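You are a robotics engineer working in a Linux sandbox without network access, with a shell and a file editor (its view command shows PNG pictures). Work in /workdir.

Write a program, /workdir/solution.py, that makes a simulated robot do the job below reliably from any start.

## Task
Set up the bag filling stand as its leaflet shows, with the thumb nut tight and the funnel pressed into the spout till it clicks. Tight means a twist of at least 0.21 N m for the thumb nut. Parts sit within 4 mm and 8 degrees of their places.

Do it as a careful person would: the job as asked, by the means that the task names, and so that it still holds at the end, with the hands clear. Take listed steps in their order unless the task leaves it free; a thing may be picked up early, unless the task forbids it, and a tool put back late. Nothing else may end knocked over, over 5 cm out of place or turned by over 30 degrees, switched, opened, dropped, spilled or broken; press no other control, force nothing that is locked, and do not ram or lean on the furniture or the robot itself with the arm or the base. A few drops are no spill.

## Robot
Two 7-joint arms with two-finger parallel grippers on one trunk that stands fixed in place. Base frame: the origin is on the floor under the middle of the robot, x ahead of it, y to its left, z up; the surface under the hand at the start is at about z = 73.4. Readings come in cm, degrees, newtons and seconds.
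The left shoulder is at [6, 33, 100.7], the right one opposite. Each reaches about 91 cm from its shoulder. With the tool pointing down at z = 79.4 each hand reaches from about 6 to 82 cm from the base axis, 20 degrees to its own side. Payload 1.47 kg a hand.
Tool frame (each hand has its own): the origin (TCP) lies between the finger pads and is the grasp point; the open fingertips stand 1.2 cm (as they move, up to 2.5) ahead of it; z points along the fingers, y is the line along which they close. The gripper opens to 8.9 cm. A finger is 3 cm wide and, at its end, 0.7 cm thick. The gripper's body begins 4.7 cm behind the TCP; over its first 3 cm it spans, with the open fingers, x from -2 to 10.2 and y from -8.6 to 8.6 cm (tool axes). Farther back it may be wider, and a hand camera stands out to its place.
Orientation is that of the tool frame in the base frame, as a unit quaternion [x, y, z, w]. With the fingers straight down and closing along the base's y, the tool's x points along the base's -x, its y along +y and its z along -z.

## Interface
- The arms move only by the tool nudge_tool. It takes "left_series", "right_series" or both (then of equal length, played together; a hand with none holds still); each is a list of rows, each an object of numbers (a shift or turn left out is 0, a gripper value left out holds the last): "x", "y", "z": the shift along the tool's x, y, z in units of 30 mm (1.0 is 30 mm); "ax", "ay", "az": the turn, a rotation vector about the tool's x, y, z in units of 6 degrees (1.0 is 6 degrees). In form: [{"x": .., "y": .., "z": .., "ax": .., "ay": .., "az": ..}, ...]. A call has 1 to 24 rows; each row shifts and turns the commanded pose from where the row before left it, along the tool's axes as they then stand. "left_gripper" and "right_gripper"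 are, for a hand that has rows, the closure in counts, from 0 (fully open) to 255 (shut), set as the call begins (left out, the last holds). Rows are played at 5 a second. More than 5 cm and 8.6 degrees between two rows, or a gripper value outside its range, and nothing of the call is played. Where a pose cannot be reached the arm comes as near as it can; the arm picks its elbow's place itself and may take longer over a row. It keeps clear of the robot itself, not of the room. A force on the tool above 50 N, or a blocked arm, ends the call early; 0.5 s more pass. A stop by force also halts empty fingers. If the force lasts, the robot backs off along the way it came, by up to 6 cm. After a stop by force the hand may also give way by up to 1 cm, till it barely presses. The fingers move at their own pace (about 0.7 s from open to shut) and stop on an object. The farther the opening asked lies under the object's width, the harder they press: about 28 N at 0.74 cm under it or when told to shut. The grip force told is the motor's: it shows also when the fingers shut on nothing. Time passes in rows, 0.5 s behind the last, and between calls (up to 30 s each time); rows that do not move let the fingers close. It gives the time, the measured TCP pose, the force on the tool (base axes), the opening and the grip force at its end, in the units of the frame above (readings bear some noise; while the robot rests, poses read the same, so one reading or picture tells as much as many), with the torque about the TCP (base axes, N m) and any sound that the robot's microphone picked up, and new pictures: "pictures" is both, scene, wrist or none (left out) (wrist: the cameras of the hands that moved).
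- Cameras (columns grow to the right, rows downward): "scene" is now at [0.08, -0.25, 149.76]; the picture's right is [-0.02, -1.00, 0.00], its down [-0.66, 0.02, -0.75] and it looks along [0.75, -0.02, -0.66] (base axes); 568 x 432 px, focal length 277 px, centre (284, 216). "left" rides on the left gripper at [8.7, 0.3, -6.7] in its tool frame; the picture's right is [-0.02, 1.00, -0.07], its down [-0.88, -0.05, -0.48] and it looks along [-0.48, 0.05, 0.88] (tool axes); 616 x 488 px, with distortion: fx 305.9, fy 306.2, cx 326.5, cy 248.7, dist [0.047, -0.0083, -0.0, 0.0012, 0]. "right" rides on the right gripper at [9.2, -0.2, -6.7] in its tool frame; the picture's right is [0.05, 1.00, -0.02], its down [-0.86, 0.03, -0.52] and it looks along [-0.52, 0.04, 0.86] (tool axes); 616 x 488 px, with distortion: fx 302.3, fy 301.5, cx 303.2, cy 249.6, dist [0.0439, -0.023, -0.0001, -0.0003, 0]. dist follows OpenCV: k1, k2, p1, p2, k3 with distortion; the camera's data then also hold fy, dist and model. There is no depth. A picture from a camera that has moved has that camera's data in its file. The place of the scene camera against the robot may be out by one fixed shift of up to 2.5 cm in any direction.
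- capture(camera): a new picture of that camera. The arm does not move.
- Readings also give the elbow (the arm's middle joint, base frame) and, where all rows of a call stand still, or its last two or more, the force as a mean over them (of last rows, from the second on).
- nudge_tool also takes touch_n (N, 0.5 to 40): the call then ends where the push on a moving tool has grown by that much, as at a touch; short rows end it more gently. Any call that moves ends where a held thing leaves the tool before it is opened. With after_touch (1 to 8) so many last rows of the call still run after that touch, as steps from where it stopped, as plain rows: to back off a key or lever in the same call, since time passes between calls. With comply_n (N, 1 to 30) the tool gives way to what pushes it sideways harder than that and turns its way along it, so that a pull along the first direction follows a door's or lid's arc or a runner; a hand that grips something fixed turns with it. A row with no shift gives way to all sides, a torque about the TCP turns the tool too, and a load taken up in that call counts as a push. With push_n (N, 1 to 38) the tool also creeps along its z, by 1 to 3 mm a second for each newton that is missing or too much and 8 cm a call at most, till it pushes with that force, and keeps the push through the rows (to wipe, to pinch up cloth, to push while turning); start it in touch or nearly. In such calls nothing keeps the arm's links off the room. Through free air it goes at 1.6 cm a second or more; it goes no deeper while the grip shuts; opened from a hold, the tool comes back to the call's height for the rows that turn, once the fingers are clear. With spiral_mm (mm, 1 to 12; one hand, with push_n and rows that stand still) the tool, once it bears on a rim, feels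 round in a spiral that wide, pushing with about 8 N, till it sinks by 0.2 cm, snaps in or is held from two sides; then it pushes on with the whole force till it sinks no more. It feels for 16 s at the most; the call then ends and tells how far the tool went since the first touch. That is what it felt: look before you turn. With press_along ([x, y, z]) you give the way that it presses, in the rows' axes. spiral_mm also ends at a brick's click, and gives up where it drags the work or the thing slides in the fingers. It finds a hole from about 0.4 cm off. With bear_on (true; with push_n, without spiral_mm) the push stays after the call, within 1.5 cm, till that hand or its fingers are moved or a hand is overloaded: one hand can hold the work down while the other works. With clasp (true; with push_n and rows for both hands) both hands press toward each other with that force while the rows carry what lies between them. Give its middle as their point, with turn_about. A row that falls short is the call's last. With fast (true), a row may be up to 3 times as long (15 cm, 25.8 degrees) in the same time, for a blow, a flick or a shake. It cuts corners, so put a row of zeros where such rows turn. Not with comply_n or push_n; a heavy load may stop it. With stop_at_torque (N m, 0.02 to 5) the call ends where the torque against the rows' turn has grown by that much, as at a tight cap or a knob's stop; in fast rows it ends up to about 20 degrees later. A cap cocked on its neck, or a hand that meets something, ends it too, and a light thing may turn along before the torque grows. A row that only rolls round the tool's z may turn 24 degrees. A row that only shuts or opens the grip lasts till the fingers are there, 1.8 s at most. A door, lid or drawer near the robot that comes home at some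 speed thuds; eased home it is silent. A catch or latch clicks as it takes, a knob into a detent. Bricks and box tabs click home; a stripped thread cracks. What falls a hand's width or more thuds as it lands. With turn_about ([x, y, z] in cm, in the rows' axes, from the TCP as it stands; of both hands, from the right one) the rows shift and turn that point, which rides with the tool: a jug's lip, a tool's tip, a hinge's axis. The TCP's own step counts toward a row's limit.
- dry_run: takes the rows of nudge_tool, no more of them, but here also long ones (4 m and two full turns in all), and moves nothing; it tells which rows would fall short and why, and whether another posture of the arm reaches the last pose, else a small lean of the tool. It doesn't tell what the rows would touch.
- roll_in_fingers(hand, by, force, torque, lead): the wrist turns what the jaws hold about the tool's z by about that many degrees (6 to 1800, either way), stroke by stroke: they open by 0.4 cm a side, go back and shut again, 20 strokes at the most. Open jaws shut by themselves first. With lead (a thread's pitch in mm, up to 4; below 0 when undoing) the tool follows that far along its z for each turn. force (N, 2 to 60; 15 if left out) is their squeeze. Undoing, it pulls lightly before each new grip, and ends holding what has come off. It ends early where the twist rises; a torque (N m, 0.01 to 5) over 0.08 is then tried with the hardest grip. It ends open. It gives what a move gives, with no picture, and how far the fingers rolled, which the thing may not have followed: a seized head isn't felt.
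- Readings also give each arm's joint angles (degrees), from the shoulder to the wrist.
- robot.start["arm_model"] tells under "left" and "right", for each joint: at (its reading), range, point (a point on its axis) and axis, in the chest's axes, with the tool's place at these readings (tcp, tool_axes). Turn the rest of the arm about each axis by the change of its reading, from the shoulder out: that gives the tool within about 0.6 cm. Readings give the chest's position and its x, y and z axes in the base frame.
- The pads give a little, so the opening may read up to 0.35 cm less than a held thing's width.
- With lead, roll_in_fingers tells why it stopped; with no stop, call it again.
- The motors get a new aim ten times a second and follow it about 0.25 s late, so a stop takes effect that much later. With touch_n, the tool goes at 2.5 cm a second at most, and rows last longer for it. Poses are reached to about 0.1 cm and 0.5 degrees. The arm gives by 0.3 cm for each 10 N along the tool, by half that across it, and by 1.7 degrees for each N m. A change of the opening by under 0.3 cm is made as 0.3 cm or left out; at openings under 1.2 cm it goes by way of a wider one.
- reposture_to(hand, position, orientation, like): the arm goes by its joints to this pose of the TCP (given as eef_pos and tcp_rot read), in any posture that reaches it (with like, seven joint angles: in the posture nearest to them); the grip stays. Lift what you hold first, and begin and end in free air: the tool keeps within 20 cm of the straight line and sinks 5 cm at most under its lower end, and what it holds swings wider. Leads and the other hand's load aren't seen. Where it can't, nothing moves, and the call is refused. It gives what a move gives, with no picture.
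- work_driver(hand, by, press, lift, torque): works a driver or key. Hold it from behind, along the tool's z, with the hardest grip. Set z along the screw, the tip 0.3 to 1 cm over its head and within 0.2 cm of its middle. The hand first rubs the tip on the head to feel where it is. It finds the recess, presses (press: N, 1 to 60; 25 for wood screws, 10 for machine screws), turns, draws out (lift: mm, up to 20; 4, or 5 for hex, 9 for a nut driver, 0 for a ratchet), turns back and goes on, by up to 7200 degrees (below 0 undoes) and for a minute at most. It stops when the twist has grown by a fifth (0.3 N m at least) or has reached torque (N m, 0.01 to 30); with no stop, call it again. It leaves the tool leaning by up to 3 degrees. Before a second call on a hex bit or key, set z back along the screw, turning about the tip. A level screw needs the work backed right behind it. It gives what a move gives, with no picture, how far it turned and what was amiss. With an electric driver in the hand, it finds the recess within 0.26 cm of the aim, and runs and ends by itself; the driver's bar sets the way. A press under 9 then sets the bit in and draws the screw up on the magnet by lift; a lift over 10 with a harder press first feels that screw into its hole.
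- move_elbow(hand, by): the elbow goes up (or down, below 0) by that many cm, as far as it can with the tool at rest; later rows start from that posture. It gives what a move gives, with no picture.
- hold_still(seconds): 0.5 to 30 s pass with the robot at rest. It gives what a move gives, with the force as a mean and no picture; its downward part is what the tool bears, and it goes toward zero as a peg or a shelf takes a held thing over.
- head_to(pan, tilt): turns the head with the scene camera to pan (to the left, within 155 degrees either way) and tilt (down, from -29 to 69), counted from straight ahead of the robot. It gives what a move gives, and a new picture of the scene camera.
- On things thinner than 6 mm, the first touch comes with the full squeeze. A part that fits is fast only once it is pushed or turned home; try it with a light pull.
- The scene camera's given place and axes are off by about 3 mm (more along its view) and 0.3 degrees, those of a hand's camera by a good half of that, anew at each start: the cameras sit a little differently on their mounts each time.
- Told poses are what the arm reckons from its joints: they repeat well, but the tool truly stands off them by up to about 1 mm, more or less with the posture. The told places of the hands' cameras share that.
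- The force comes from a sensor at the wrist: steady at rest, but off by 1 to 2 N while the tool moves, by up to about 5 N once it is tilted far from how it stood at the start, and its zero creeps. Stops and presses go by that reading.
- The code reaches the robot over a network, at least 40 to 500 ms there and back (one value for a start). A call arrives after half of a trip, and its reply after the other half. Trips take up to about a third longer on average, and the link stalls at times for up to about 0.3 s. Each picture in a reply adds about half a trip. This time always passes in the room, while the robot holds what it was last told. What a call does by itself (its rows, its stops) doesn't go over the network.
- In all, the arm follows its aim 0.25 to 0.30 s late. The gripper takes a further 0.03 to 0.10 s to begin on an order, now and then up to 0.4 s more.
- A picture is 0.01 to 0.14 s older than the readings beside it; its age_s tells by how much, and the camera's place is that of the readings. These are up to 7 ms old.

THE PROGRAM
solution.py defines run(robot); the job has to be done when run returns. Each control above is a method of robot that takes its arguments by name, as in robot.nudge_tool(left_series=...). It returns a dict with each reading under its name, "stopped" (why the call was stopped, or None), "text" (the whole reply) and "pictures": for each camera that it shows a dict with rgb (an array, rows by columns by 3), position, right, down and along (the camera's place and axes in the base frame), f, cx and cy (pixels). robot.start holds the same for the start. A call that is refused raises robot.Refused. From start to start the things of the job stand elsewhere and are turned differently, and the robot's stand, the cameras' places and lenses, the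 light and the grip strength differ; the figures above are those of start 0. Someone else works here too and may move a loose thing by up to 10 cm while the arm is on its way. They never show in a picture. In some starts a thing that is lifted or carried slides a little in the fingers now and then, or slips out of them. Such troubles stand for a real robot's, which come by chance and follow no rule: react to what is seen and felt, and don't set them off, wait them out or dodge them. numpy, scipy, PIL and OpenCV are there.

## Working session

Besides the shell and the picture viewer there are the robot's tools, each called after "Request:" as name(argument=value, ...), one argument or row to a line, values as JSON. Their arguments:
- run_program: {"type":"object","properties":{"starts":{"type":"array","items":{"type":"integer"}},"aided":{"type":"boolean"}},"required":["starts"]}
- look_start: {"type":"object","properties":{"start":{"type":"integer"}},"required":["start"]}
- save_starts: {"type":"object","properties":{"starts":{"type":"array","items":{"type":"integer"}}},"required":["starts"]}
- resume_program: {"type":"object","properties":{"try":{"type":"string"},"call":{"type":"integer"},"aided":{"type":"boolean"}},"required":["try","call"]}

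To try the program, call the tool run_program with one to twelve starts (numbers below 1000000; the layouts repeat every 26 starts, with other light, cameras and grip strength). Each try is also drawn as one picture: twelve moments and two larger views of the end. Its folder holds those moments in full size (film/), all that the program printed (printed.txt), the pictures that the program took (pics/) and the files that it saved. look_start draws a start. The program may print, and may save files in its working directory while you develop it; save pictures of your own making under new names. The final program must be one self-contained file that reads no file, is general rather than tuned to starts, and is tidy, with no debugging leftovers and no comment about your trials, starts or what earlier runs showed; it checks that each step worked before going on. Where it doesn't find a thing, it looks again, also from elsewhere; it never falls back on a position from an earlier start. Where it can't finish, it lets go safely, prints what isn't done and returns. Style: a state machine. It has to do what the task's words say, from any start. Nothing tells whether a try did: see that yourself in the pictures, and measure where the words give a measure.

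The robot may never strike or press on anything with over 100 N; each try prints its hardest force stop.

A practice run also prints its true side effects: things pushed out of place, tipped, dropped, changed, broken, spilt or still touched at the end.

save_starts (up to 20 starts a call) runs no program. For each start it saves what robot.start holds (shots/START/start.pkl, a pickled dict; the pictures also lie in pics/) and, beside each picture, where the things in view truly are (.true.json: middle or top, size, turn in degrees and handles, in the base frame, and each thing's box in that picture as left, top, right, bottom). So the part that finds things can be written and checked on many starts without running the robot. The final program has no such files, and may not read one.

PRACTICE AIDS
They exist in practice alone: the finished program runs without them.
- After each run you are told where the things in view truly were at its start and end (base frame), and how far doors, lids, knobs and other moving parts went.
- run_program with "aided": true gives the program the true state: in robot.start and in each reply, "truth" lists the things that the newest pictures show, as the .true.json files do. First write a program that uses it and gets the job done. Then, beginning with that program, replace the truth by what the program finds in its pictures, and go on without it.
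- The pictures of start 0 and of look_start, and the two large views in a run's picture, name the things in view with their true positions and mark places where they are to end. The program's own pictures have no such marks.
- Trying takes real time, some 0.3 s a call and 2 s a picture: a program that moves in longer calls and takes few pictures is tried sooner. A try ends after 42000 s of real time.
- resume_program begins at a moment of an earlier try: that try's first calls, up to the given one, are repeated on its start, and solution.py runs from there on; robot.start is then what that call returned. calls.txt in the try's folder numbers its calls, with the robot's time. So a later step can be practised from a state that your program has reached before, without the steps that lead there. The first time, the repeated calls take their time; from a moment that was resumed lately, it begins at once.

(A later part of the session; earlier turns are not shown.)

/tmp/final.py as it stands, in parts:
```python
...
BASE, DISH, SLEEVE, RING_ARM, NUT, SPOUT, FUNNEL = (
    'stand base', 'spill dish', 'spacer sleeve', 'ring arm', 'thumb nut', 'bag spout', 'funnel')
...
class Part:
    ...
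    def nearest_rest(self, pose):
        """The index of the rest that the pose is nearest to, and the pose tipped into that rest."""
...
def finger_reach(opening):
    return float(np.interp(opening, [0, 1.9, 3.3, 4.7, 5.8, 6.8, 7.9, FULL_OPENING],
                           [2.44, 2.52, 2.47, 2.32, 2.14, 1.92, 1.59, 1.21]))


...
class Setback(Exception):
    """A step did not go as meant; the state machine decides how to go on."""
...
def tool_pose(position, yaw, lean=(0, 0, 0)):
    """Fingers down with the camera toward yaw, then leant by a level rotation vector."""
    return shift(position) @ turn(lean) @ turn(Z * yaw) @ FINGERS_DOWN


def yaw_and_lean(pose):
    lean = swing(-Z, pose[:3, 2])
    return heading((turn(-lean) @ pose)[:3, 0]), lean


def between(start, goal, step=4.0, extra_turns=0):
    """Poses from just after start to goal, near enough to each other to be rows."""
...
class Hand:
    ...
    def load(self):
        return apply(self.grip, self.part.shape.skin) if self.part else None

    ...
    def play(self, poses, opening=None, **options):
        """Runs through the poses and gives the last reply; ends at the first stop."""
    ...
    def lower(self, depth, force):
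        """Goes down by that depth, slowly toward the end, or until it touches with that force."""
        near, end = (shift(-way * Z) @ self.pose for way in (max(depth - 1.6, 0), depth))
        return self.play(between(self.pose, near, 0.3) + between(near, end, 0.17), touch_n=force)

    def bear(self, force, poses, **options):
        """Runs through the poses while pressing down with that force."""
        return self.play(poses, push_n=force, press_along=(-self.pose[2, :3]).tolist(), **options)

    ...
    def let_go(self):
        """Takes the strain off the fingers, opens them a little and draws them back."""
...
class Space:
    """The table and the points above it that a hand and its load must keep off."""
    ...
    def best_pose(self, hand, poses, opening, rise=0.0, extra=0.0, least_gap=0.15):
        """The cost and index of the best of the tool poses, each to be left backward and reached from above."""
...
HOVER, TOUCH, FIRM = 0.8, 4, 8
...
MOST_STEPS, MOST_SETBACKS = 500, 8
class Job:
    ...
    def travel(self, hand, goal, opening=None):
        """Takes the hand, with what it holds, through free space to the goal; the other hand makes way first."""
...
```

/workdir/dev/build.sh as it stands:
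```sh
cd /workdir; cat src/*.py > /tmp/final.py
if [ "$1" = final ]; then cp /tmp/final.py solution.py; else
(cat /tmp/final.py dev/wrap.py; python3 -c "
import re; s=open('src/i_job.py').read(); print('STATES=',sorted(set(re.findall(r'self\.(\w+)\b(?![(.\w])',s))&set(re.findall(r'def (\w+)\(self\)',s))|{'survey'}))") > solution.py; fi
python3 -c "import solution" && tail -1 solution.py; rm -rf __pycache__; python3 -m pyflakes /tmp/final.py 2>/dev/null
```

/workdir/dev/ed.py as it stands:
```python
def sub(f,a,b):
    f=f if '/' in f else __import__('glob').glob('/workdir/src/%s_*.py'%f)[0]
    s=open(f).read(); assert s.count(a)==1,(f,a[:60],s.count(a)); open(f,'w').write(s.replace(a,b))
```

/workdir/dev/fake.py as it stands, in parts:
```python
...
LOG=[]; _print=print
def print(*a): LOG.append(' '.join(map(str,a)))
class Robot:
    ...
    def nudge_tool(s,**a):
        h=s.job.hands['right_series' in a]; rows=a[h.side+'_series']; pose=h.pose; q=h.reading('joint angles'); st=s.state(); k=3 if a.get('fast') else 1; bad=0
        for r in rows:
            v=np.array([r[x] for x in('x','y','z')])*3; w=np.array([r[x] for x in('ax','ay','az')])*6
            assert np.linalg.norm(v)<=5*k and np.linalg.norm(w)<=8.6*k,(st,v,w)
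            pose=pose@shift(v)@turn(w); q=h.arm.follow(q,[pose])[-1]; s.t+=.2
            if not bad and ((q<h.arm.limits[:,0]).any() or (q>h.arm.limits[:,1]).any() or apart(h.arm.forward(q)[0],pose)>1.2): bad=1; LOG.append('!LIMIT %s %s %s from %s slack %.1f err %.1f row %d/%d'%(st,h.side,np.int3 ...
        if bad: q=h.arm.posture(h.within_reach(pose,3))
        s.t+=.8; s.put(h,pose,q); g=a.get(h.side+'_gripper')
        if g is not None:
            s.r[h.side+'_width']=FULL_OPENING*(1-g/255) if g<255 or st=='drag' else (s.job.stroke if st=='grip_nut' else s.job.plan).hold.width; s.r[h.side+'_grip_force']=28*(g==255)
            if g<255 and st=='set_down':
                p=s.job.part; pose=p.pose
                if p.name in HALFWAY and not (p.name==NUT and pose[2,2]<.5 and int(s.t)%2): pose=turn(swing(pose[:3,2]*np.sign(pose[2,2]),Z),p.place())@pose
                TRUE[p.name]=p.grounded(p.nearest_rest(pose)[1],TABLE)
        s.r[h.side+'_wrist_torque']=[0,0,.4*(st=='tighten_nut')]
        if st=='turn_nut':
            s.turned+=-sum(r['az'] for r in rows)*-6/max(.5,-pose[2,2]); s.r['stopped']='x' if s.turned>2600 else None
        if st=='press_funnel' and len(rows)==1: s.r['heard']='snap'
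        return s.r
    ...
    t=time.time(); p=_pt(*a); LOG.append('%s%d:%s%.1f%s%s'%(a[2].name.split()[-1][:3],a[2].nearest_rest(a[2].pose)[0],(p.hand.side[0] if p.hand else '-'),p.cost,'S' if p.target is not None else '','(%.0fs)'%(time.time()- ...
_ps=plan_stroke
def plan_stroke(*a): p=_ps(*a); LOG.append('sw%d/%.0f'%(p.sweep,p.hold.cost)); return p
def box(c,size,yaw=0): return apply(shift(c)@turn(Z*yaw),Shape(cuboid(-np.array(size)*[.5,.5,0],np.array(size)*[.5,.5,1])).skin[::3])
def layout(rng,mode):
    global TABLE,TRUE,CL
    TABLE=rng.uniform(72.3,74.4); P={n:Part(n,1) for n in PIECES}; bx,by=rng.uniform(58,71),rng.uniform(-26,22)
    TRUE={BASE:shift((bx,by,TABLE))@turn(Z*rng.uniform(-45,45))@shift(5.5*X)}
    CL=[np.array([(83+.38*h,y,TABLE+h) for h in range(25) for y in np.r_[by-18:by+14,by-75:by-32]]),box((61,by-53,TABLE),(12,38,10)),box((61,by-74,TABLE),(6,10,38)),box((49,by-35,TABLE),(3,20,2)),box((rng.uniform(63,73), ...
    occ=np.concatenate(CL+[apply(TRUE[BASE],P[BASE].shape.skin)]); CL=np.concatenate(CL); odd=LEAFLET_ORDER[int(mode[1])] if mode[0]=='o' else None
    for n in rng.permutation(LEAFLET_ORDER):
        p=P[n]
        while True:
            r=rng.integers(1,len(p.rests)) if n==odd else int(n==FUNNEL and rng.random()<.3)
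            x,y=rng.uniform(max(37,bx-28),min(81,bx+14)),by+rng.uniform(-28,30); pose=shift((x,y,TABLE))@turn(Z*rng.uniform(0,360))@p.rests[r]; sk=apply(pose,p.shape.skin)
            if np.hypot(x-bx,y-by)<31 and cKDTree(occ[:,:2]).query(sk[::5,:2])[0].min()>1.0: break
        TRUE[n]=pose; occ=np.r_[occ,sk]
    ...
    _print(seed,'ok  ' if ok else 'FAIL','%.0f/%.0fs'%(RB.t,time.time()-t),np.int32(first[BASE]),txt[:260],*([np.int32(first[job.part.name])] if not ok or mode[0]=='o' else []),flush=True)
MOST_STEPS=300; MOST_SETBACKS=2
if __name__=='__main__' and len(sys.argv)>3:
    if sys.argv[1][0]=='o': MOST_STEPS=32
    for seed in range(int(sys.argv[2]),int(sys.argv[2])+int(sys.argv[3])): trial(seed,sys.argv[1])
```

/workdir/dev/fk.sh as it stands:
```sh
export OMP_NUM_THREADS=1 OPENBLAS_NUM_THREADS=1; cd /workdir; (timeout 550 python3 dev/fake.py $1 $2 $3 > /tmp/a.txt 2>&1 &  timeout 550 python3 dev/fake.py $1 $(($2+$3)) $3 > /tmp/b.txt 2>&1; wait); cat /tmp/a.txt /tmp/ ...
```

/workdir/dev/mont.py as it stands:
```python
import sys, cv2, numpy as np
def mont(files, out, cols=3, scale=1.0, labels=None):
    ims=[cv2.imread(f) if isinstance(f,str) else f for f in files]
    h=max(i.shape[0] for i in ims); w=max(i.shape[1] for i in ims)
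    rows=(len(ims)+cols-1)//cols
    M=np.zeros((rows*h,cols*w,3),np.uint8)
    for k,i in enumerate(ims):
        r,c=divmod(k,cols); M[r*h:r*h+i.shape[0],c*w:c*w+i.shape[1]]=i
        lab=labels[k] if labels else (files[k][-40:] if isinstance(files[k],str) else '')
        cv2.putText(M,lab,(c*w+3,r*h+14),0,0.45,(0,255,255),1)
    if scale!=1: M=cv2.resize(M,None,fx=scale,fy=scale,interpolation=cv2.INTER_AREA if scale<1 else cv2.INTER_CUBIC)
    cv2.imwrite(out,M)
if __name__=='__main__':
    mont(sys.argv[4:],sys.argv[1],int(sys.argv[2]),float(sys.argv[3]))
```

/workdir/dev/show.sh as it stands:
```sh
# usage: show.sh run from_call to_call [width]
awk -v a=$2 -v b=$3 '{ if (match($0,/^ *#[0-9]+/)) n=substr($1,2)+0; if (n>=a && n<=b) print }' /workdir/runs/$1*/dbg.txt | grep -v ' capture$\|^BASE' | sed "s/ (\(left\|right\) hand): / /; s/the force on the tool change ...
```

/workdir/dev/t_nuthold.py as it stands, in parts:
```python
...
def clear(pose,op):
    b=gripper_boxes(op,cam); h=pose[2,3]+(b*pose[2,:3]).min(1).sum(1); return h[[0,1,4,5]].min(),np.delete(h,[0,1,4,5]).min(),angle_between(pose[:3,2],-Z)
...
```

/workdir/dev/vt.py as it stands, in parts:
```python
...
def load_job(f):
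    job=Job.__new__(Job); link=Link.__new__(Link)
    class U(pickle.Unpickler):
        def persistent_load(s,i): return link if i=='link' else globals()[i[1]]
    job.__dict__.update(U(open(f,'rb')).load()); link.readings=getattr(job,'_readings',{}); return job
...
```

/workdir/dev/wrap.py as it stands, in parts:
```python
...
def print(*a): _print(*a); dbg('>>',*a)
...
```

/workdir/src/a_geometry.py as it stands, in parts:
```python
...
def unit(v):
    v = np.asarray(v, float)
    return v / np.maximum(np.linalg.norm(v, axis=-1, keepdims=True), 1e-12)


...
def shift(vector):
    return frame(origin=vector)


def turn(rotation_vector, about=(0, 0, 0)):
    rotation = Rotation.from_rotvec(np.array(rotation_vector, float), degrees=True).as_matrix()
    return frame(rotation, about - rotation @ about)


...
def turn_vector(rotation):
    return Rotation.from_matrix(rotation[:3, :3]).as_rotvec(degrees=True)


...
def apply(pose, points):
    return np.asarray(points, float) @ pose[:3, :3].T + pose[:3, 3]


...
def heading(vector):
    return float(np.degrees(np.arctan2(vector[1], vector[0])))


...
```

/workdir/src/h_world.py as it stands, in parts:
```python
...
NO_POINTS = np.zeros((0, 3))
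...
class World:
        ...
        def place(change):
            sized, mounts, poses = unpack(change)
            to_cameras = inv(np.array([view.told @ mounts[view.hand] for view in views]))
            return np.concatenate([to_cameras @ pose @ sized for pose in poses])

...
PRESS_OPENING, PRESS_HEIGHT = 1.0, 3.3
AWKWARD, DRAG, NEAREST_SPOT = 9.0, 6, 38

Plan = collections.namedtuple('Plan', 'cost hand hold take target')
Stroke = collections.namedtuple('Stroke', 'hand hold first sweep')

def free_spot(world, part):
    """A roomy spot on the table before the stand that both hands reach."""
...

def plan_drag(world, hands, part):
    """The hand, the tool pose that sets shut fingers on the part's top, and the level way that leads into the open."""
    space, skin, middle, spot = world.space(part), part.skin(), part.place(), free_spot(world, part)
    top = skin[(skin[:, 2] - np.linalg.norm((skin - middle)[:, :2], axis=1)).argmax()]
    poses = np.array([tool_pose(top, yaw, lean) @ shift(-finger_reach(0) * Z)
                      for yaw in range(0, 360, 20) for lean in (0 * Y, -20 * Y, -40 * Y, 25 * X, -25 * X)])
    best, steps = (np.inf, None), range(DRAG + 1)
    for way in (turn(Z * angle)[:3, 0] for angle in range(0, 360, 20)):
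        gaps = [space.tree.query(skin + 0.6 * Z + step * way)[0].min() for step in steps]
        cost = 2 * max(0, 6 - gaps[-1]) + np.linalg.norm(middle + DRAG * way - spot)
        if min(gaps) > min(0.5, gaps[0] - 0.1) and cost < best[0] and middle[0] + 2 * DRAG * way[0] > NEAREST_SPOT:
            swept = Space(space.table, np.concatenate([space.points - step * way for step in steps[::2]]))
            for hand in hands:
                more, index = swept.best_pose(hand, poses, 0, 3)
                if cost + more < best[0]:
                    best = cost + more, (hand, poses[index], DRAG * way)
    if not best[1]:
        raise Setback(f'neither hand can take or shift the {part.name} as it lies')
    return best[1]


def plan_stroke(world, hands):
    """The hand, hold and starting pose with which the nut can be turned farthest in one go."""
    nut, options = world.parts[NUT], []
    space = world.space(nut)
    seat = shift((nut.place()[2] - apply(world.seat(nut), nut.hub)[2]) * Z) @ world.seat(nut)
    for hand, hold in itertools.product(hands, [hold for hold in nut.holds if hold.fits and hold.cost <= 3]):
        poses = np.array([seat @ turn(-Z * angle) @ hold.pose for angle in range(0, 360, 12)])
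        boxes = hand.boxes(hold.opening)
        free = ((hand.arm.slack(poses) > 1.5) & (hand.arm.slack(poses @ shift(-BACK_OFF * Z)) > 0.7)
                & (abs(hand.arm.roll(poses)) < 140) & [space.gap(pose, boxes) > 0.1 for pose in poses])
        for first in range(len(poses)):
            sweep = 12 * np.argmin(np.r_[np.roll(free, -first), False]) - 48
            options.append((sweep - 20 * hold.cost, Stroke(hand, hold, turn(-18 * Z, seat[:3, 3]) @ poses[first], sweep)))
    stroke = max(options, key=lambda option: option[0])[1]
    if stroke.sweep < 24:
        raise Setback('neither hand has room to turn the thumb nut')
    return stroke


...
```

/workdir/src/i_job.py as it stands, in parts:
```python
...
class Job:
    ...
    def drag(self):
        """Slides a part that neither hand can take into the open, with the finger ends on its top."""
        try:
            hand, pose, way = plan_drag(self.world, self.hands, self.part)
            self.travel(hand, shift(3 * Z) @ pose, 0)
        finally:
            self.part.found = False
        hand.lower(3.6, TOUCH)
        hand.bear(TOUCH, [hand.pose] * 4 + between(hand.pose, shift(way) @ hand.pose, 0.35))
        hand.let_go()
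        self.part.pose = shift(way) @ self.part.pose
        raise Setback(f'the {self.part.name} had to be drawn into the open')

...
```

View /workdir/dev/m.png

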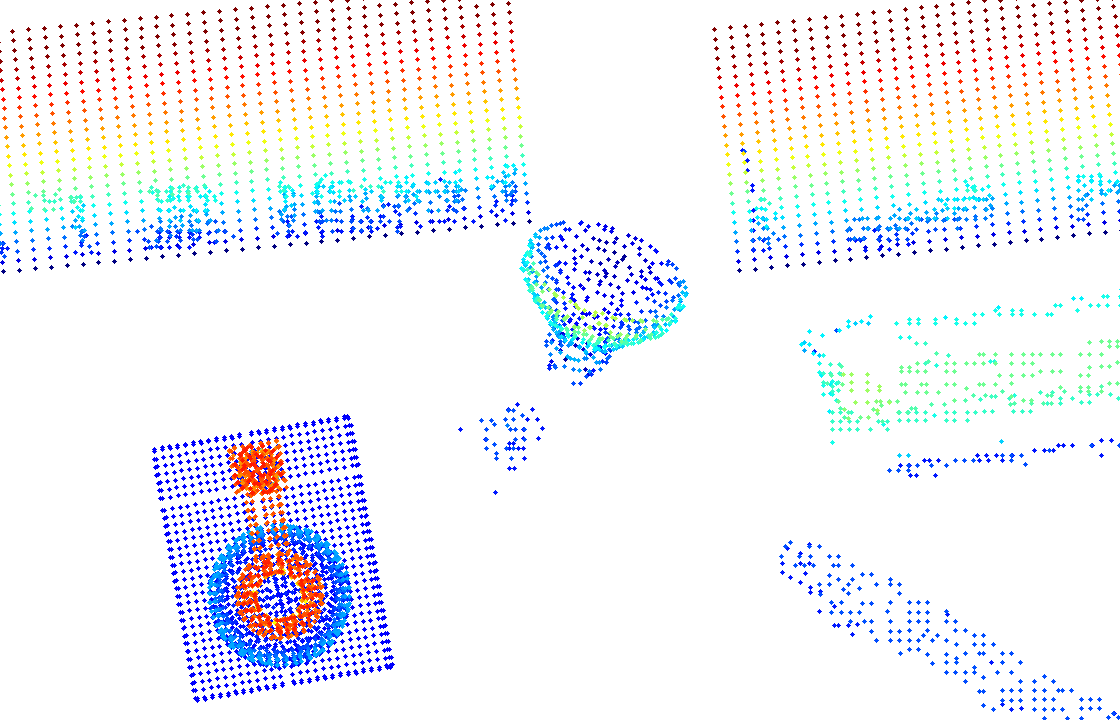

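```bash
cd /workdir && grep -c "drawn into" runs/*/printed.txt | grep -v ":0"; for f in $(grep -l "drawn into" runs/*/dbg.txt); do echo "== $f"; grep "drawn into\| bear .*push_n': 4}\|^>> Not done\|is set up" $f | cut -c1-130 | head -8; done; grep -l "neither hand can" runs/*/printed.txt
python3 - <<'E'
import json,glob
for s in range(26):
    for f in sorted(glob.glob('/workdir/shots/%d/pics/*scene.true.json'%s))[:1]:
        T=json.load(open(f)); T=T if isinstance(T,list) else T.get('things',T)
        print(s,[(o['name'],o['centre'],o['tilt']) for o in T if o['tilt']>3 and o['name'] in('filling funnel','spill dish','spacer sleeve','ring arm','bag spout','thumb nut')])
E
```

```text
runs/028_start82/printed.txt:2
runs/028_start87/printed.txt:2
runs/028_start88/printed.txt:2
runs/028_start89/printed.txt:2
runs/028_start90/printed.txt:2
runs/035_start25/printed.txt:4
runs/036_start103/printed.txt:2
runs/036_start129/printed.txt:5
runs/036_start51/printed.txt:2
runs/036_start77/printed.txt:9
== runs/028_start82/dbg.txt
    #139 t294 bear r rows22 {'push_n': 4} [41.2, 25.99, 77.89] F [-1.0, -0.3, 4.1] T [-0.01, -0.04, 0.01] w 0.0 22.1 
>> Setback: the ring arm had to be drawn into the open.
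    #200 t416 bear l rows22 {'push_n': 4} [50.36, -4.52, 77.77] F [1.4, -0.5, 4.1] T [-0.08, 0.03, -0.01] w 0.0 21.7 
>> Setback: the thumb nut had to be drawn into the open.
>> Not done: the bag spout is not in its place; the funnel is not in its place; the thumb nut is not tight; the funnel has not cli
== runs/028_start87/dbg.txt
    #115 t277 bear r rows22 {'push_n': 4} [58.83, -7.57, 77.53] F [1.1, 0.0, 3.1] T [-0.09, -0.04, 0.01] w 0.0 21.7 {'hardest pres
>> Setback: the ring arm had to be drawn into the open.
    #175 t403 bear r rows22 {'push_n': 4} [50.06, -15.41, 77.42] F [1.0, -1.0, 3.6] T [-0.04, 0.01, 0.03] w 0.0 22.1 {'hardest pre
>> Setback: the thumb nut had to be drawn into the open.
>> Not done: the bag spout is not in its place; the funnel is not in its place; the thumb nut is not tight; the funnel has not cli
== runs/028_start88/dbg.txt
    #109 t238 bear r rows22 {'push_n': 4} [51.66, -15.92, 77.1] F [0.0, -1.3, 3.4] T [0.04, 0.06, 0.02] w 0.0 21.7 
>> Setback: the ring arm had to be drawn into the open.
    #148 t317 bear l rows22 {'push_n': 4} [43.18, 0.02, 77.04] F [-1.9, -0.5, 4.0] T [-0.05, 0.01, -0.01] w 0.0 22.2 
>> Setback: the thumb nut had to be drawn into the open.
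>> Not done: the bag spout is not in its place; the funnel is not in its place; the thumb nut is not tight; the funnel has not cli
== runs/028_start89/dbg.txt
    #112 t269 bear r rows22 {'push_n': 4} [46.47, -10.43, 77.9] F [1.1, 0.1, 3.0] T [-0.05, -0.03, -0.01] w 0.0 22.8 
>> Setback: the ring arm had to be drawn into the open.
    #148 t345 bear r rows22 {'push_n': 4} [51.83, -2.56, 77.81] F [1.5, 0.9, 4.8] T [-0.08, -0.08, 0.01] w 0.0 21.9 
>> Setback: the thumb nut had to be drawn into the open.
>> Not done: the bag spout is not in its place; the funnel is not in its place; the thumb nut is not tight; the funnel has not cli
== runs/028_start90/dbg.txt
    #113 t286 bear r rows22 {'push_n': 4} [46.71, 4.39, 77.75] F [0.6, -0.1, 3.6] T [-0.03, -0.01, -0.01] w 0.0 22.0 
>> Setback: the ring arm had to be drawn into the open.
    #169 t416 bear l rows22 {'push_n': 4} [44.19, -4.48, 77.67] F [1.7, 0.6, 4.2] T [-0.1, -0.04, -0.01] w 0.0 22.3 
>> Setback: the thumb nut had to be drawn into the open.
>> Not done: the bag spout is not in its place; the funnel is not in its place; the thumb nut is not tight; the funnel has not cli
== runs/036_start103/dbg.txt
    #349 t715 bear r rows22 {'push_n': 4} [74.66, -20.87, 81.16] F [0.4, -0.2, 0.3] T [0.02, 0.05, 0.02] w 0.0 22.5 
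>> Setback: the funnel had to be drawn into the open.
    #362 t752 bear r rows22 {'push_n': 4} [74.49, -21.19, 81.36] F [0.0, 0.3, 0.4] T [-0.05, 0.02, -0.02] w 0.0 20.3 
>> Setback: the funnel had to be drawn into the open.
>> The bag filling stand is set up.
== runs/036_start129/dbg.txt
    #333 t608 bear r rows22 {'push_n': 4} [74.51, -21.07, 80.77] F [0.2, -0.2, 0.1] T [0.03, 0.03, -0.01] w 0.0 20.5 
>> Setback: the funnel had to be drawn into the open.
    #346 t643 bear r rows22 {'push_n': 4} [74.66, -20.93, 80.76] F [0.6, -0.1, 0.2] T [0.01, 0.08, -0.02] w 0.0 19.6 
>> Setback: the funnel had to be drawn into the open.
    #359 t681 bear r rows22 {'push_n': 4} [74.56, -21.07, 81.96] F [0.6, 0.1, -0.2] T [-0.02, 0.07, -0.03] w 0.0 22.2 
>> Setback: the funnel had to be drawn into the open.
    #372 t718 bear r rows22 {'push_n': 4} [72.41, -21.2, 80.49] F [0.8, 0.0, 0.2] T [-0.01, 0.11, -0.02] w 0.0 22.9 
>> Setback: the funnel had to be drawn into the open.
== runs/036_start51/dbg.txt
    #338 t603 bear r rows22 {'push_n': 4} [74.62, -21.02, 81.53] F [-0.6, 0.2, 0.5] T [-0.04, -0.07, -0.01] w 0.0 22.8 
>> Setback: the funnel had to be drawn into the open.
    #351 t638 bear r rows22 {'push_n': 4} [73.6, -19.66, 81.64] F [-0.7, 0.3, 0.3] T [-0.05, -0.09, -0.02] w 0.0 20.1 
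>> Setback: the funnel had to be drawn into the open.
>> The bag filling stand is set up.
== runs/036_start77/dbg.txt
    #345 t683 bear r rows22 {'push_n': 4} [74.52, -20.85, 80.73] F [0.8, -0.8, -0.3] T [0.11, 0.1, 0.06] w 0.0 20.2 
>> Setback: the funnel had to be drawn into the open.
    #358 t719 bear r rows22 {'push_n': 4} [73.51, -19.21, 80.22] F [0.9, -0.6, -0.3] T [0.08, 0.12, 0.03] w 0.0 22.0 
>> Setback: the funnel had to be drawn into the open.
    #371 t757 bear r rows22 {'push_n': 4} [74.62, -21.05, 81.15] F [0.7, -0.8, -0.1] T [0.1, 0.1, 0.04] w 0.0 22.7 
>> Setback: the funnel had to be drawn into the open.
    #384 t793 bear r rows22 {'push_n': 4} [73.45, -19.58, 80.11] F [0.4, -0.6, -0.4] T [0.09, 0.05, 0.02] w 0.0 21.4 
>> Setback: the funnel had to be drawn into the open.
runs/020_start6/printed.txt
runs/024_start60/printed.txt
runs/024_start61/printed.txt
runs/032_start16/printed.txt
0 []
1 [('filling funnel', [58.9, -34.1, 76.5], 59)]
2 []
3 [('filling funnel', [61.4, -10.6, 76.4], 59)]
4 []
5 []
6 []
7 []
8 []
9 []
10 []
12 []
```

```bash
cd /workdir && python3 - <<'E'
exec(open('dev/ed.py').read())
s=open('src/h_world.py').read()
a=s.index('def plan_drag('); b=s.index('def plan_stroke(')
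new='''def ways_to_shift(part, table):
    """Where shut fingers may be set to shift the part, whether that is on its top, and how it then moves, bit by bit.

    A round part on its side is rolled from behind, round the point where its axis meets the table. From its top it
    can only be slid lengthwise, and not even that if the top is a thin rim.
    """
    skin, middle, axis, steps = part.skin(), part.place(), part.pose[:3, 2], np.linspace(0, DRAG, 19)
    top = skin[(skin[:, 2] - np.linalg.norm((skin - middle)[:, :2], axis=1)).argmax()]
    rolls = part.round and part.nearest_rest(part.pose)[0] == 1
    for angle in range(0, 360, 20) if not rolls else () if part.name == FUNNEL else (0, 180):
        yield top, True, [shift(step * turn(Z * (heading(axis) + angle))[:3, 0]) for step in steps]
    for side in (-1, 1) if rolls else ():
        level = max(middle[2], top[2] - 3)
        pivot = middle - axis * (middle[2] - table) / np.copysign(max(abs(axis[2]), 0.01), axis[2])
        way, crown = side * unit(np.cross(Z, middle - pivot)), skin[skin[:, 2] > level]
        point = np.r_[(crown[crown @ way < min(crown @ way) + 0.3].mean(0) - STAND_OFF * way)[:2], level]
        yield point, False, [turn(Z * side * np.degrees(step / np.hypot(*(point - pivot)[:2])), pivot) for step in steps]


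def plan_drag(world, hands, part):
    """How to shift the part into the open: the hand, its first pose, and its way from there."""
    space, skin, spot, best = world.space(part), part.skin() + 0.6 * Z, free_spot(world, part), (np.inf, None)
    postures = np.array([tool_pose(0 * Z, yaw, lean) @ shift(-finger_reach(0) * Z)
                         for yaw in range(0, 360, 20) for lean in (0 * Y, -20 * Y, -40 * Y, 25 * X, -25 * X)])
    for point, on_top, moves in ways_to_shift(part, world.table):
        gaps = [space.tree.query(apply(move, skin))[0].min() for move in moves[::3]]
        way, end = [apply(move, point) - point for move in moves], apply(moves[-1], part.place())
        cost = 2 * max(0, 6 - gaps[-1]) + np.linalg.norm(end - spot)
        if min(gaps) > min(0.5, gaps[0] - 0.1) and cost < best[0] and end[0] + way[-1][0] > NEAREST_SPOT:
            swept = Space(space.table, np.concatenate([NO_POINTS if on_top else part.skin()]
                                                      + [space.points - step for step in way[::6]]))
            for hand in hands:
                more, index = swept.best_pose(hand, shift(point) @ postures, 0, 3)
                if cost + more < best[0]:
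                    best = cost + more, Drag(hand, shift(point) @ postures[index], way, on_top)
    if not best[1]:
        raise Setback(f'neither hand can take or shift the {part.name} as it lies')
    return best[1]


'''
open('src/h_world.py','w').write(s[:a]+new+s[b:])
sub('h',"AWKWARD, DRAG, NEAREST_SPOT = 9.0, 6, 38","AWKWARD, DRAG, STAND_OFF, NEAREST_SPOT = 9.0, 6, 2.3, 38")
sub('h',"Stroke = collections","Drag = collections.namedtuple('Drag', 'hand first way on_top')\nStroke = collections")
sub('i','''        """Slides a part that neither hand can take into the open, with the finger ends on its top."""
        try:
            hand, pose, way = plan_drag(self.world, self.hands, self.part)
            self.travel(hand, shift(3 * Z) @ pose, 0)
        finally:
            self.part.found = False
        hand.lower(3.6, TOUCH)
        hand.bear(TOUCH, [hand.pose] * 4 + between(hand.pose, shift(way) @ hand.pose, 0.35))
        hand.let_go()
        self.part.pose = shift(way) @ self.part.pose
''','''        """Slides or rolls a part that neither hand can take into the open, with shut fingers."""
        try:
            hand, first, way, on_top = plan_drag(self.world, self.hands, self.part)
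            self.travel(hand, shift(3 * Z) @ first, 0)
        finally:
            self.part.found = False
        if on_top:
            hand.lower(3.6, TOUCH)
            hand.bear(TOUCH, [hand.pose] * 3 + [shift(step) @ hand.pose for step in way])
        elif not hand.lower(3, TOUCH)['stopped']:
            hand.play([shift(step) @ first for step in way], touch_n=TOUCH)
        hand.let_go()
        self.part.pose = shift(way[-1]) @ self.part.pose
''')
E
cat > dev/t_drag2.py <<'E'
exec(open('dev/vt.py').read())
for f in sys.argv[1:]:
    job=load_job(f); w=job.world; part=w.parts[FUNNEL]; t=time.time()
    for p,top,m in ways_to_shift(part,w.table): print(' option',p,top,apply(m[-1],p),apply(m[-1],part.place()),turn_vector(m[-1]))
    d=plan_drag(w,job.hands,part); print(d.hand.side,d.first[:3,3],yaw_and_lean(d.first),d.way[-1],d.on_top,'%.1fs'%(time.time()-t))
E
for s in 51 77 103 129; do N=$(grep "STATE drag" runs/036_start$s/dbg.txt | head -1 | awk '{print $4}'); echo $s $N; python3 dev/t_drag2.py runs/036_start$s/st_${N}_choose.pkl; done; sed -n 40,86p src/a_geometry.py
```

```text
51 334
 option [ 84.29 -10.91  78.38] False [ 84.97 -16.79  78.38] [ 78.1  -19.34  75.23] [  0.     0.   -34.02]
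 option [ 79.24 -24.05  78.38] False [ 83.64 -20.1   78.38] [ 80.24 -13.73  75.23] [ 0.    0.   34.28]
right [ 82.73 -10.91  80.25] (-19.999999999999993, array([  0., -40.,   0.])) [ 0.67 -5.87  0.  ] False 0.5s
77 340
 option [ 84.15 -10.79  78.34] False [ 84.84 -16.66  78.34] [ 77.98 -19.23  75.19] [  0.     0.   -34.03]
 option [ 79.13 -23.94  78.34] False [ 83.52 -19.98  78.34] [ 80.1  -13.61  75.19] [ 0.    0.   34.29]
right [ 82.58 -10.79  80.2 ] (-19.999999999999993, array([  0., -40.,   0.])) [ 0.69 -5.87  0.  ] False 0.4s
103 344
 option [ 84.35 -10.8   78.37] False [ 85.01 -16.68  78.37] [ 78.08 -19.19  75.23] [  0.     0.   -33.72]
 option [ 79.57 -24.21  78.37] False [ 83.93 -20.21  78.37] [ 80.22 -13.72  75.23] [ 0.    0.   32.96]
right [ 82.78 -10.8   80.24] (-19.999999999999993, array([  0., -40.,   0.])) [ 0.66 -5.88  0.  ] False 0.5s
129 328
 option [ 84.36 -10.85  78.37] False [ 85.02 -16.73  78.37] [ 78.08 -19.24  75.22] [  0.     0.   -33.71]
 option [ 79.56 -24.26  78.37] False [ 83.93 -20.26  78.37] [ 80.22 -13.77  75.22] [ 0.    0.   32.94]
right [ 82.8  -10.85  80.24] (-19.999999999999993, array([  0., -40.,   0.])) [ 0.66 -5.88  0.  ] False 0.4s
    rotation = Rotation.from_rotvec(np.array(rotation_vector, float), degrees=True).as_matrix()
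    return frame(rotation, about - rotation @ about)


def twist(change, about=(0, 0, 0)):
    """The motion by three shifts and a rotation vector."""
    return shift(change[:3]) @ turn(change[3:], about)


def turn_vector(rotation):
    return Rotation.from_matrix(rotation[:3, :3]).as_rotvec(degrees=True)


def inv(pose):
    return np.linalg.inv(pose)


def apply(pose, points):
    return np.asarray(points, float) @ pose[:3, :3].T + pose[:3, 3]


def angle_between(a, b):
    return float(np.degrees(np.arccos(np.clip(unit(a) @ unit(b), -1, 1))))


def swing(a, b):
    """The shortest rotation vector that takes direction a to direction b."""
    return unit(np.cross(a, b)) * angle_between(a, b)


def heading(vector):
    return float(np.degrees(np.arctan2(vector[1], vector[0])))


def wrap(angle):
    return (angle + 180) % 360 - 180


def apart(poses, pose):
    """How far poses are from a pose, with 8 degrees counting as about 1 cm."""
    return np.linalg.norm((poses - pose)[..., :3, :] * [5, 5, 5, 1], axis=(-2, -1))


def closest(poses, pose):
    return poses[apart(poses, pose).argmin()]
```

```bash
cd /workdir && grep -n "def ways_to_shift\|def plan_drag\|STAND_OFF\|on_top" src/*.py | cut -c1-160 && sed -i "s/^RESUME=.*/RESUME=('036_start77',340,'choose')/" dev/cfg.py && cat dev/cfg.py && sh dev/build.sh | cut -c1-80
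```

```text
src/h_world.py:277:AWKWARD, DRAG, STAND_OFF, NEAREST_SPOT = 9.0, 6, 2.3, 38
src/h_world.py:280:Drag = collections.namedtuple('Drag', 'hand first way on_top')
src/h_world.py:334:def ways_to_shift(part, table):
src/h_world.py:349:        point = np.r_[(crown[crown @ way < min(crown @ way) + 0.3].mean(0) - STAND_OFF * way)[:2], level]
src/h_world.py:353:def plan_drag(world, hands, part):
src/h_world.py:358:    for point, on_top, moves in ways_to_shift(part, world.table):
src/h_world.py:363:            swept = Space(space.table, np.concatenate([NO_POINTS if on_top else part.skin()]
src/h_world.py:368:                    best = cost + more, Drag(hand, shift(point) @ postures[index], way, on_top)
src/i_job.py:191:            hand, first, way, on_top = plan_drag(self.world, self.hands, self.part)
src/i_job.py:195:        if on_top:
SAVE=('choose','carry','align','insert','inspect','grip_nut','press_funnel','recover','reach_nut','tighten_nut','check_stand','take','check_nut')
RESUME=('036_start77',340,'choose')
LIMIT=3600
STATES= ['align', 'approach', 'carry', 'check_nut', 'check_stand', 'choose', 'dr
```

Request:
resume_program(
  try="036_start77",
  call=340,
  aided=true,
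)

```text
start 77: the program ran to its end; ended at 808 s after 64 calls; force stops 0; side effects: none; picture: runs/037_start77/film.png
truly, at the start (base frame, cm): spill dish middle [36.9, 15.3, 73.3], turned 38.0 degrees; spacer sleeve middle [70.2, 14.1, 78.6], turned -59.0 degrees; ring arm middle [53.3, -11.2, 72.8], turned 47.0 degrees; bag spout middle [72.7, 22.0, 75.2], turned -94.0 degrees; thumb nut middle [62.8, -12.7, 72.7], turned 139.0 degrees; filling funnel middle [80.0, -16.8, 75.2], turned -94.0 degrees; terminal nut middle [75.3, -34.1, 80.7], turned -84.0 degrees; burnt bar middle [59.5, -39.7, 73.8], turned -120.0 degrees; bar rest middle [59.5, -39.7, 72.6], turned -120.0 degrees; new bar middle [76.5, -44.7, 79.3], turned -84.0 degrees; funnel rest middle [72.6, -11.6, 73.5], turned -14.0 degrees; bag sealer middle [76.6, -48.5, 78.2], turned -84.0 degrees; terminal nut middle [77.7, -55.2, 80.7], turned -84.0 degrees; filling stand base middle [65.1, 2.9, 80.6], turned -80.0 degrees; sealer press arm middle [78.9, -66.1, 99.3], turned to 100.0 degrees (shut 0.0, open 100.0)
truly, at the end (base frame, cm): spill dish middle [62.8, 2.5, 74.5], turned 8.0 degrees; spacer sleeve middle [70.6, 3.9, 79.8], turned -5.0 degrees; ring arm middle [66.2, 3.1, 87.1], turned -80.0 degrees; bag spout middle [62.8, 2.6, 86.3], turned -40.0 degrees; thumb nut middle [70.7, 3.9, 88.6], turned -81.0 degrees; filling funnel middle [62.8, 2.6, 92.0], turned -66.0 degrees; scrap tray middle [61.8, -66.0, 73.1], turned -98.0 degrees; burnt bar middle [59.5, -39.7, 73.8], turned -120.0 degrees; bar rest middle [59.5, -39.7, 72.6], turned -120.0 degrees
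truly, parts that move: sealer press arm turns from 0 (shut) to 100 (open) degrees: 100 at the start, 100 to 100 on the way, 100 at the end
Setback: the funnel had to be drawn into the open.
The funnel is in its place.
The funnel has clicked into the spout.
The bag filling stand is set up.
```

```bash
cd /workdir && sh dev/show.sh 037_start77 0 385 190 | head -90; cd runs/037_start77/pics; python3 /workdir/dev/mont.py /workdir/dev/m.png 3 0.7 $(ls | grep png | grep -v "^000" | sed -n 3,8p)
```

```text
STATE choose call 341 real 2
STATE drag call 341 real 2
#342 t666 travel l rows18 {} [33.65 56.94 104.72] F [0.3 0.2 0.0] T [-0.05 0.06 0.0] w 8.87 0.1  q [  5 -29 -37 124 -17  79 -24]
#343 t668 travel r rows0 REPOSTURE [34.2 -57.09 104.59] F [0.7 -0.7 -0.2] T [0.11 0.12 -0.01] w 8.87 0.0  q [-38 -21  -1 125   0  76 -40]
#344 t674 travel r rows22 {g: 255} [82.67 -10.93 83.0] F [0.7 -1.0 -0.6] T [0.1 0.03 0.1] w 0.0 20.4  q [ 14  55   2  70 -40  19  70]
#345 t678 lower r rows15 {'touch_n': 4} [82.64 -10.9 80.01] F [0.9 -0.7 -0.7] T [0.07 0.05 0.07] w 0.0 20.0 
#346 t683 drag r rows19 {'touch_n': 4} [83.24 -16.64 80.22] F [0.5 -1.0 -0.4] T [0.1 0.03 0.11] w 0.0 20.2 
#347 t684 set_opening r rows1 {g: 212} [83.25 -16.66 80.23] F [0.67 -0.82 -0.49] T [0.1 0.03 0.1] w 1.5 0.0 
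#348 t686 move r rows5 {} [80.0 -16.7 83.99] F [0.5 -0.7 -0.5] T [0.06 0.03 0.08] w 1.5 0.1 
>> Setback: the funnel had to be drawn into the open.
STATE recover call 348 real 25
#349 t687 set_opening r rows1 {g: 169} [80.05 -16.7 84.03] F [0.34 -0.82 -0.54] T [0.09 -0.01 0.1] w 2.99 0.1 
#350 t689 move r rows5 {} [76.82 -16.68 87.87] F [0.5 -1.1 -1.0] T [0.14 -0.02 0.12] w 2.99 0.0 
STATE choose call 350 real 27
STATE search call 350 real 27
#351 t692 travel r rows6 {g: 0} [69.94 -22.98 93.74] F [0.7 -0.7 -0.8] T [0.07 0.04 0.06] w 8.87 0.0  q [-10  19  20 111 -32  20  33]
#353 t694 travel r rows5 {g: 0} [63.98 -17.01 93.84] F [0.7 -0.8 -0.4] T [0.09 0.07 0.08] w 8.87 0.0  q [ -3  11  20 120 -36  19  46]
#355 t697 travel r rows4 {g: 0} [63.97 -22.96 93.72] F [0.8 -0.7 -0.8] T [0.07 0.05 0.06] w 8.87 0.0  q [-10   8  20 125 -29  15  34]
locate True funnel like 0.73 funnel err [-0.06 -0.05 -0.01] tilt 59.0/59 9.6s
STATE choose call 356 real 45
plan funnel 6.1 right pitch 60 yaw/lean -26.744548347616384 [ 29.5  -24.77   0.  ]  0.1s
STATE approach call 356 real 45
#357 t711 travel r rows10 {g: 181} [79.25 -22.6 92.34] F [0.1 -1.2 -0.3] T [0.14 -0.01 0.07] w 2.58 0.0  q [-24  46  38  80   5  34  21]
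track True funnel like 0.57 funnel err [ 0.03 -0.02 -0.01] tilt 59.0/59 0.1s
#359 t714 travel r rows4 {g: 181} [79.27 -22.4 85.38] F [0.0 -1.1 -0.2] T [0.13 0.0 0.08] w 2.58 0.1  q [-23  52  36  82   4  27  18]
track True funnel like 0.60 funnel err [-0.01 -0.03 -0.01] tilt 59.0/59 0.1s
STATE take call 360 real 58
#361 t718 move r rows5 {'touch_n': 4} [81.25 -20.15 81.51] F [-0.2 -0.8 -0.2] T [0.1 -0.02 0.05] w 2.58 0.1 
#362 t719 set_opening r rows1 {g: 255} [81.38 -20.17 81.51] F [-0.09 -0.74 -0.32] T [0.1 -0.06 0.05] w 0.44 25.0 
#363 t721 move r rows4 {'touch_n': 8} [81.33 -20.13 84.52] F [0.0 -1.2 -0.5] T [0.13 -0.01 0.07] w 0.44 25.8 
STATE carry call 363 real 64
held 0.57 d [-0.34  0.1  -0.06] [-5.75  2.68  1.49] funnel err [-0.07 -0.04 -0.05] tilt 55.9/55 0.4s
#365 t727 travel r rows13 {} [61.0 7.18 103.25] F [0.4 -1.2 -0.9] T [0.11 -0.02 0.16] w 0.44 25.8  q [ 84  22 -55 110 -45   2  71]
STATE align call 365 real 73
held 0.61 d [-0.03  0.01 -0.  ] [0.11 0.23 0.13] funnel err [ 0.06 -0.11 -0.05] tilt 0.7/1 0.3s
track_stand True stand base like 0.00 stand base err [ 0.13  0.04 -0.03] tilt 0.0/0 yaw -79.8/-80.0 0.1s
#367 t730 move r rows4 {} [60.98 7.0 99.28] F [0.0 -0.9 -1.2] T [0.1 -0.07 0.11] w 0.44 26.1 
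held 0.63 d [-0.01  0.01  0.  ] [ 0.17 -0.04  0.09] funnel err [ 0.01 -0.09 -0.01] tilt 0.6/1 0.4s
track_stand True stand base like 0.00 stand base err [ 0.04  0.03 -0.03] tilt 0.0/0 yaw -79.8/-80.0 0.1s
#369 t732 move r rows1 {} [60.9 6.97 99.22] F [0.2 -1.0 -0.8] T [0.09 -0.04 0.12] w 0.41 25.8 
STATE insert call 369 real 82
#370 t736 lower r rows14 {'touch_n': 4} [60.89 7.06 97.22] F [0.4 -1.1 0.9] T [0.08 0.02 0.18] w 0.44 25.9 {'stopped': '14 TOUCH'}
#371 t737 set_opening r rows1 {g: 199} [60.88 7.05 97.22] F [0.37 -1.34 -0.03] T [0.1 0.01 0.18] w 2.01 0.2 
#372 t739 move r rows5 {} [56.86 5.65 99.89] F [0.3 -0.9 -0.6] T [0.08 -0.03 0.12] w 2.01 0.0 
STATE inspect call 372 real 91
#374 t744 travel r rows15 {g: 0} [60.01 2.83 105.29] F [0.7 -0.6 -0.3] T [0.08 0.09 0.03] w 8.87 0.1  q [ 51  26 -20  73   0  69 -41]
track_stand True stand base like 0.62 stand base err [ 0.02  0.09 -0.03] tilt 0.0/0 yaw -79.8/-80.0 0.2s
seated True funnel like 0.64 funnel err [-0.01 -0.06 -0.08] tilt 0.4/0 0.1s offset [ 0.11 -0.1   0.16]
>> The funnel is in its place.
STATE choose call 375 real 97
STATE touch_funnel call 375 real 97
#376 t750 travel r rows20 {} [34.05 -56.97 104.77] F [0.9 -0.7 -0.4] T [0.11 0.14 0.0] w 8.87 0.0  q [ 20 -34 -46 123 -24  82 -17]
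#377 t752 travel l rows0 REPOSTURE [33.7 56.87 104.63] F [0.3 0.0 0.1] T [-0.01 0.05 0.01] w 8.87 0.1  q [-39 -22  -1 125   0  76 -40]
#378 t758 travel l rows19 {g: 226} [62.73 2.55 99.97] F [0.9 -0.2 0.6] T [0.02 0.14 0.0] w 0.92 0.1  q [  4  34  35  71 -20  74   8]
#379 t763 lower l rows24 {'touch_n': 4} [62.7 2.56 93.91] F [0.9 0.0 3.0] T [0.0 0.14 -0.01] w 0.92 0.0 
#380 t765 lower l rows5 {'touch_n': 4} [62.73 2.57 93.83] F [0.7 0.0 1.2] T [-0.02 0.1 0.0] w 0.88 0.1 {'stopped': '4 TOUCH'}
STATE press_funnel call 380 real 114
#381 t766 press_funnel l rows1 {} [62.72 2.57 93.84] F [2.2 0.1 3.2] T [0.01 0.12 0.0] w 0.88 0.1 
#382 t767 press_funnel l rows1 {} [62.73 2.56 93.83] F [0.3 0.1 5.7] T [-0.01 0.15 -0.01] w 0.92 0.0 
#383 t768 press_funnel l rows1 {} [62.74 2.56 93.81] F [1.2 -0.2 7.8] T [0.0 0.13 -0.01] w 0.92 0.0 
#384 t770 press_funnel l rows1 {} [62.75 2.56 93.79] F [0.3 0.2 10.4] T [0.02 0.13 0.0] w 0.88 0.1 
#385 t771 press_funnel l rows1 {} [62.78 2.53 93.78] F [-0.3 1.0 12.8] T [0.01 0.16 -0.01] w 0.88 0.0 
```

View /workdir/dev/m.png

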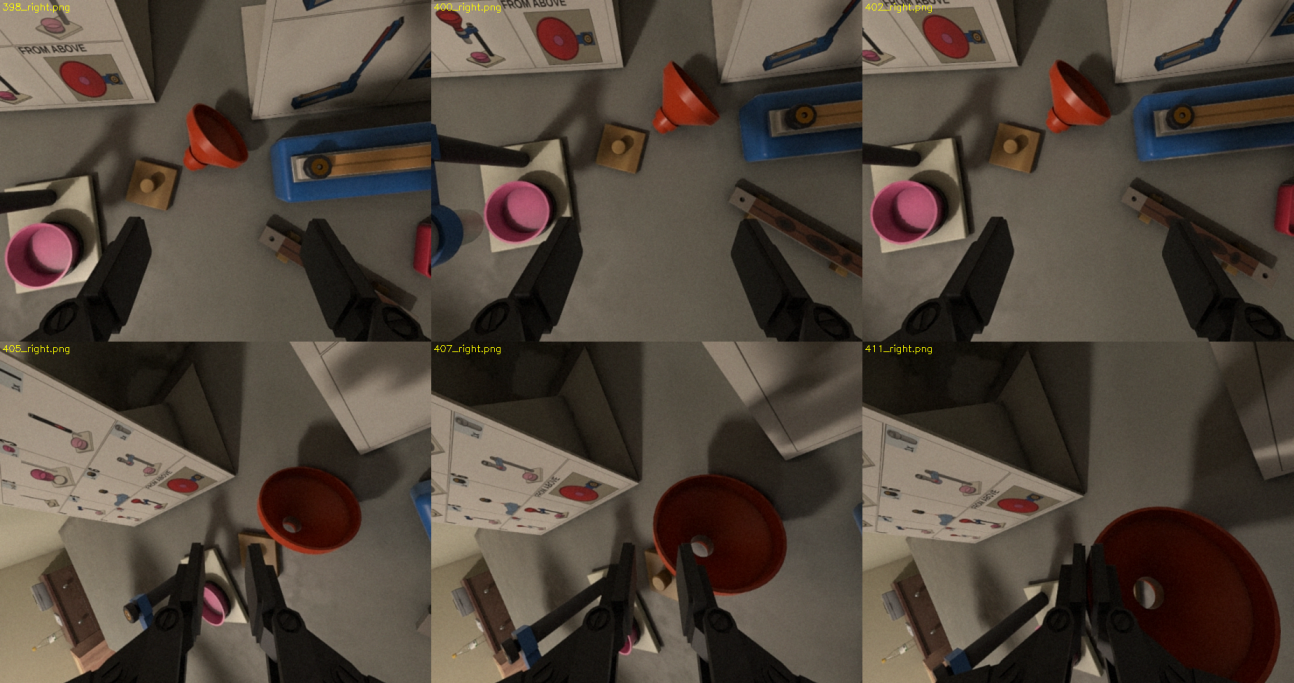

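```bash
cd /workdir && nproc && python3 - <<'E'
exec(open('dev/ed.py').read())
sub('dev/fake.py',"_ps=plan_stroke\n","""_pd=plan_drag
def plan_drag(w,hs,p):
    d=_pd(w,hs,p); m=min(ways_to_shift(p,w.table),key=lambda o:np.linalg.norm(apply(o[2][-1],o[0])-o[0]-d.way[-1]))[2]
    PEND[:]=[p.name,m[-1 if d.on_top else 13]]; LOG.append('top' if d.on_top else 'roll'); return d
PEND=[]
_ps=plan_stroke
""")
sub('dev/fake.py',"        if st=='press_funnel' and","        if st=='drag' and 'touch_n' in a and PEND: TRUE[PEND[0]]=PEND[1]@TRUE[PEND[0]]; PEND.clear()\n        if st=='press_funnel' and")
sub('dev/fake.py',"            x,y=rng.uniform(max(37,bx-28),min(81,bx+14)),by+rng.uniform(-28,30);","            r=int(mode[2]) if n==odd and len(mode)>2 else r\n            x,y=rng.uniform(70 if n==odd and 'f' in mode else max(37,bx-28),min(81,bx+14)),by+rng.uniform(-28,30);")
sub('dev/fake.py',"MOST_STEPS=300; MOST_SETBACKS=2","MOST_STEPS=300; MOST_SETBACKS=4")
sub('dev/fake.py',"MOST_STEPS=32","MOST_STEPS=44")
sub('dev/fake.py',"def print(*a): LOG.append(' '.join(map(str,a)))","def print(*a): 'drawn into' in a[0] or LOG.append(' '.join(map(str,a)).replace('neither hand can take or shift','STUCK').replace(' as it lies',''))")
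E
sh dev/fk.sh o51f 0 25 'FAIL\|roll\|top\|Error\|Setb'
```

```text
2
o51f ok 50 of 50
21 ok   102/3s [63  9] fun1:-inf roll fun1:r11.9S fun0:l0.0 [ 77 -18]
```

```bash
cd /workdir && sh dev/fk.sh o51f 50 90 'FAIL\|roll\|top\|Error\|Setb'
```

```text
o51f ok 178 of 180
70 ok   58/4s [ 65 -12] fun1:r3.8 the right hand has no free way. fun1:r4.0 [ 76 -21]
97 ok   153/15s [61 -2] fun1:-inf roll fun1:-inf roll fun1:-inf roll fun1:-inf roll fun1:r9.5 [73 -7]
135 ok   90/4s [59 15] fun1:-inf roll fun1:-inf roll fun1:l5.6 [75 24]
162 FAIL 64/25s [58  3] fun1:l13.4S the left hand has no free way. fun1:l15.4S the left hand has no free way. fun1:l17.4S the left hand has no free way. fun1:l19.4S the left hand has no free way. fun1
183 FAIL 64/1s [67  8] fun1:-inf STUCK the funnel. fun1:-inf STUCK the funnel. fun1:-inf STUCK the funnel. fun1:-inf STUCK the funnel. fun1:-inf STUCK the funnel. [ 78 -19]
```

```bash
cd /workdir && sh dev/fk.sh o41f 0 15 'FAIL\|roll\|top\|Error\|Setb'; sh dev/fk.sh o11f 0 15 'FAIL\|roll\|top\|Error\|Setb'
```

```text
o41f ok 29 of 30
0 ok   99/9s [ 59 -22] spo1:l9.3S spo1:r10.4 the right hand has no free way. spo1:r10.5 [71 -1]
20 FAIL 58/11s [ 61 -20] spo1:-inf STUCK the bag spout. spo1:-inf STUCK the bag spout. spo1:-inf STUCK the bag spout. spo1:-inf STUCK the bag spout. spo1:-inf STUCK the bag spout. [ 76 -17]
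o11f ok 27 of 30
2 FAIL 184/11s [59 14] sle1:-inf top !LIMIT drag left [ 31  86   9  14 -22  62 -21] from [ 16  62  24  62 -43  45  -7] slack -1.3 err 1.5 row 4/22 !LIMIT drag left [ 33  92  -5   3  -5  67 -24] from [
7 FAIL 141/4s [67 12] !LIMIT first_ right [-101    3   97   98   -2   82 -134] from [ -56   30   74   96  -30   76 -156] slack 13.3 err 1.8 row 9/24 sle1:-inf top sle1:-inf top sle1:-inf top sle1:-inf
10 ok   93/4s [58 15] sle1:-inf top !LIMIT drag left [ 14  86  23  12   0  74 -65] from [  1  65  25  55   1  56 -68] slack -1.0 err 1.3 row 19/22 !LIMIT drag left [ 17  95  10  -5  12  82 -64] from [
11 ok   76/7s [62  4] sle1:l7.5 the left hand has no free way. sle1:l8.4 [71 27]
13 FAIL 131/3s [66 13] sle1:-inf top sle1:-inf top sle1:-inf top sle1:-inf top sle1:-inf top [74 32]
24 ok   85/1s [60  1] sle1:-inf top sle1:r8.7 [ 76 -24]
25 ok   140/11s [ 55 -15] sle1:-inf top sle1:-inf top sle1:-inf top sle1:r10.0 [ 70 -37]
```

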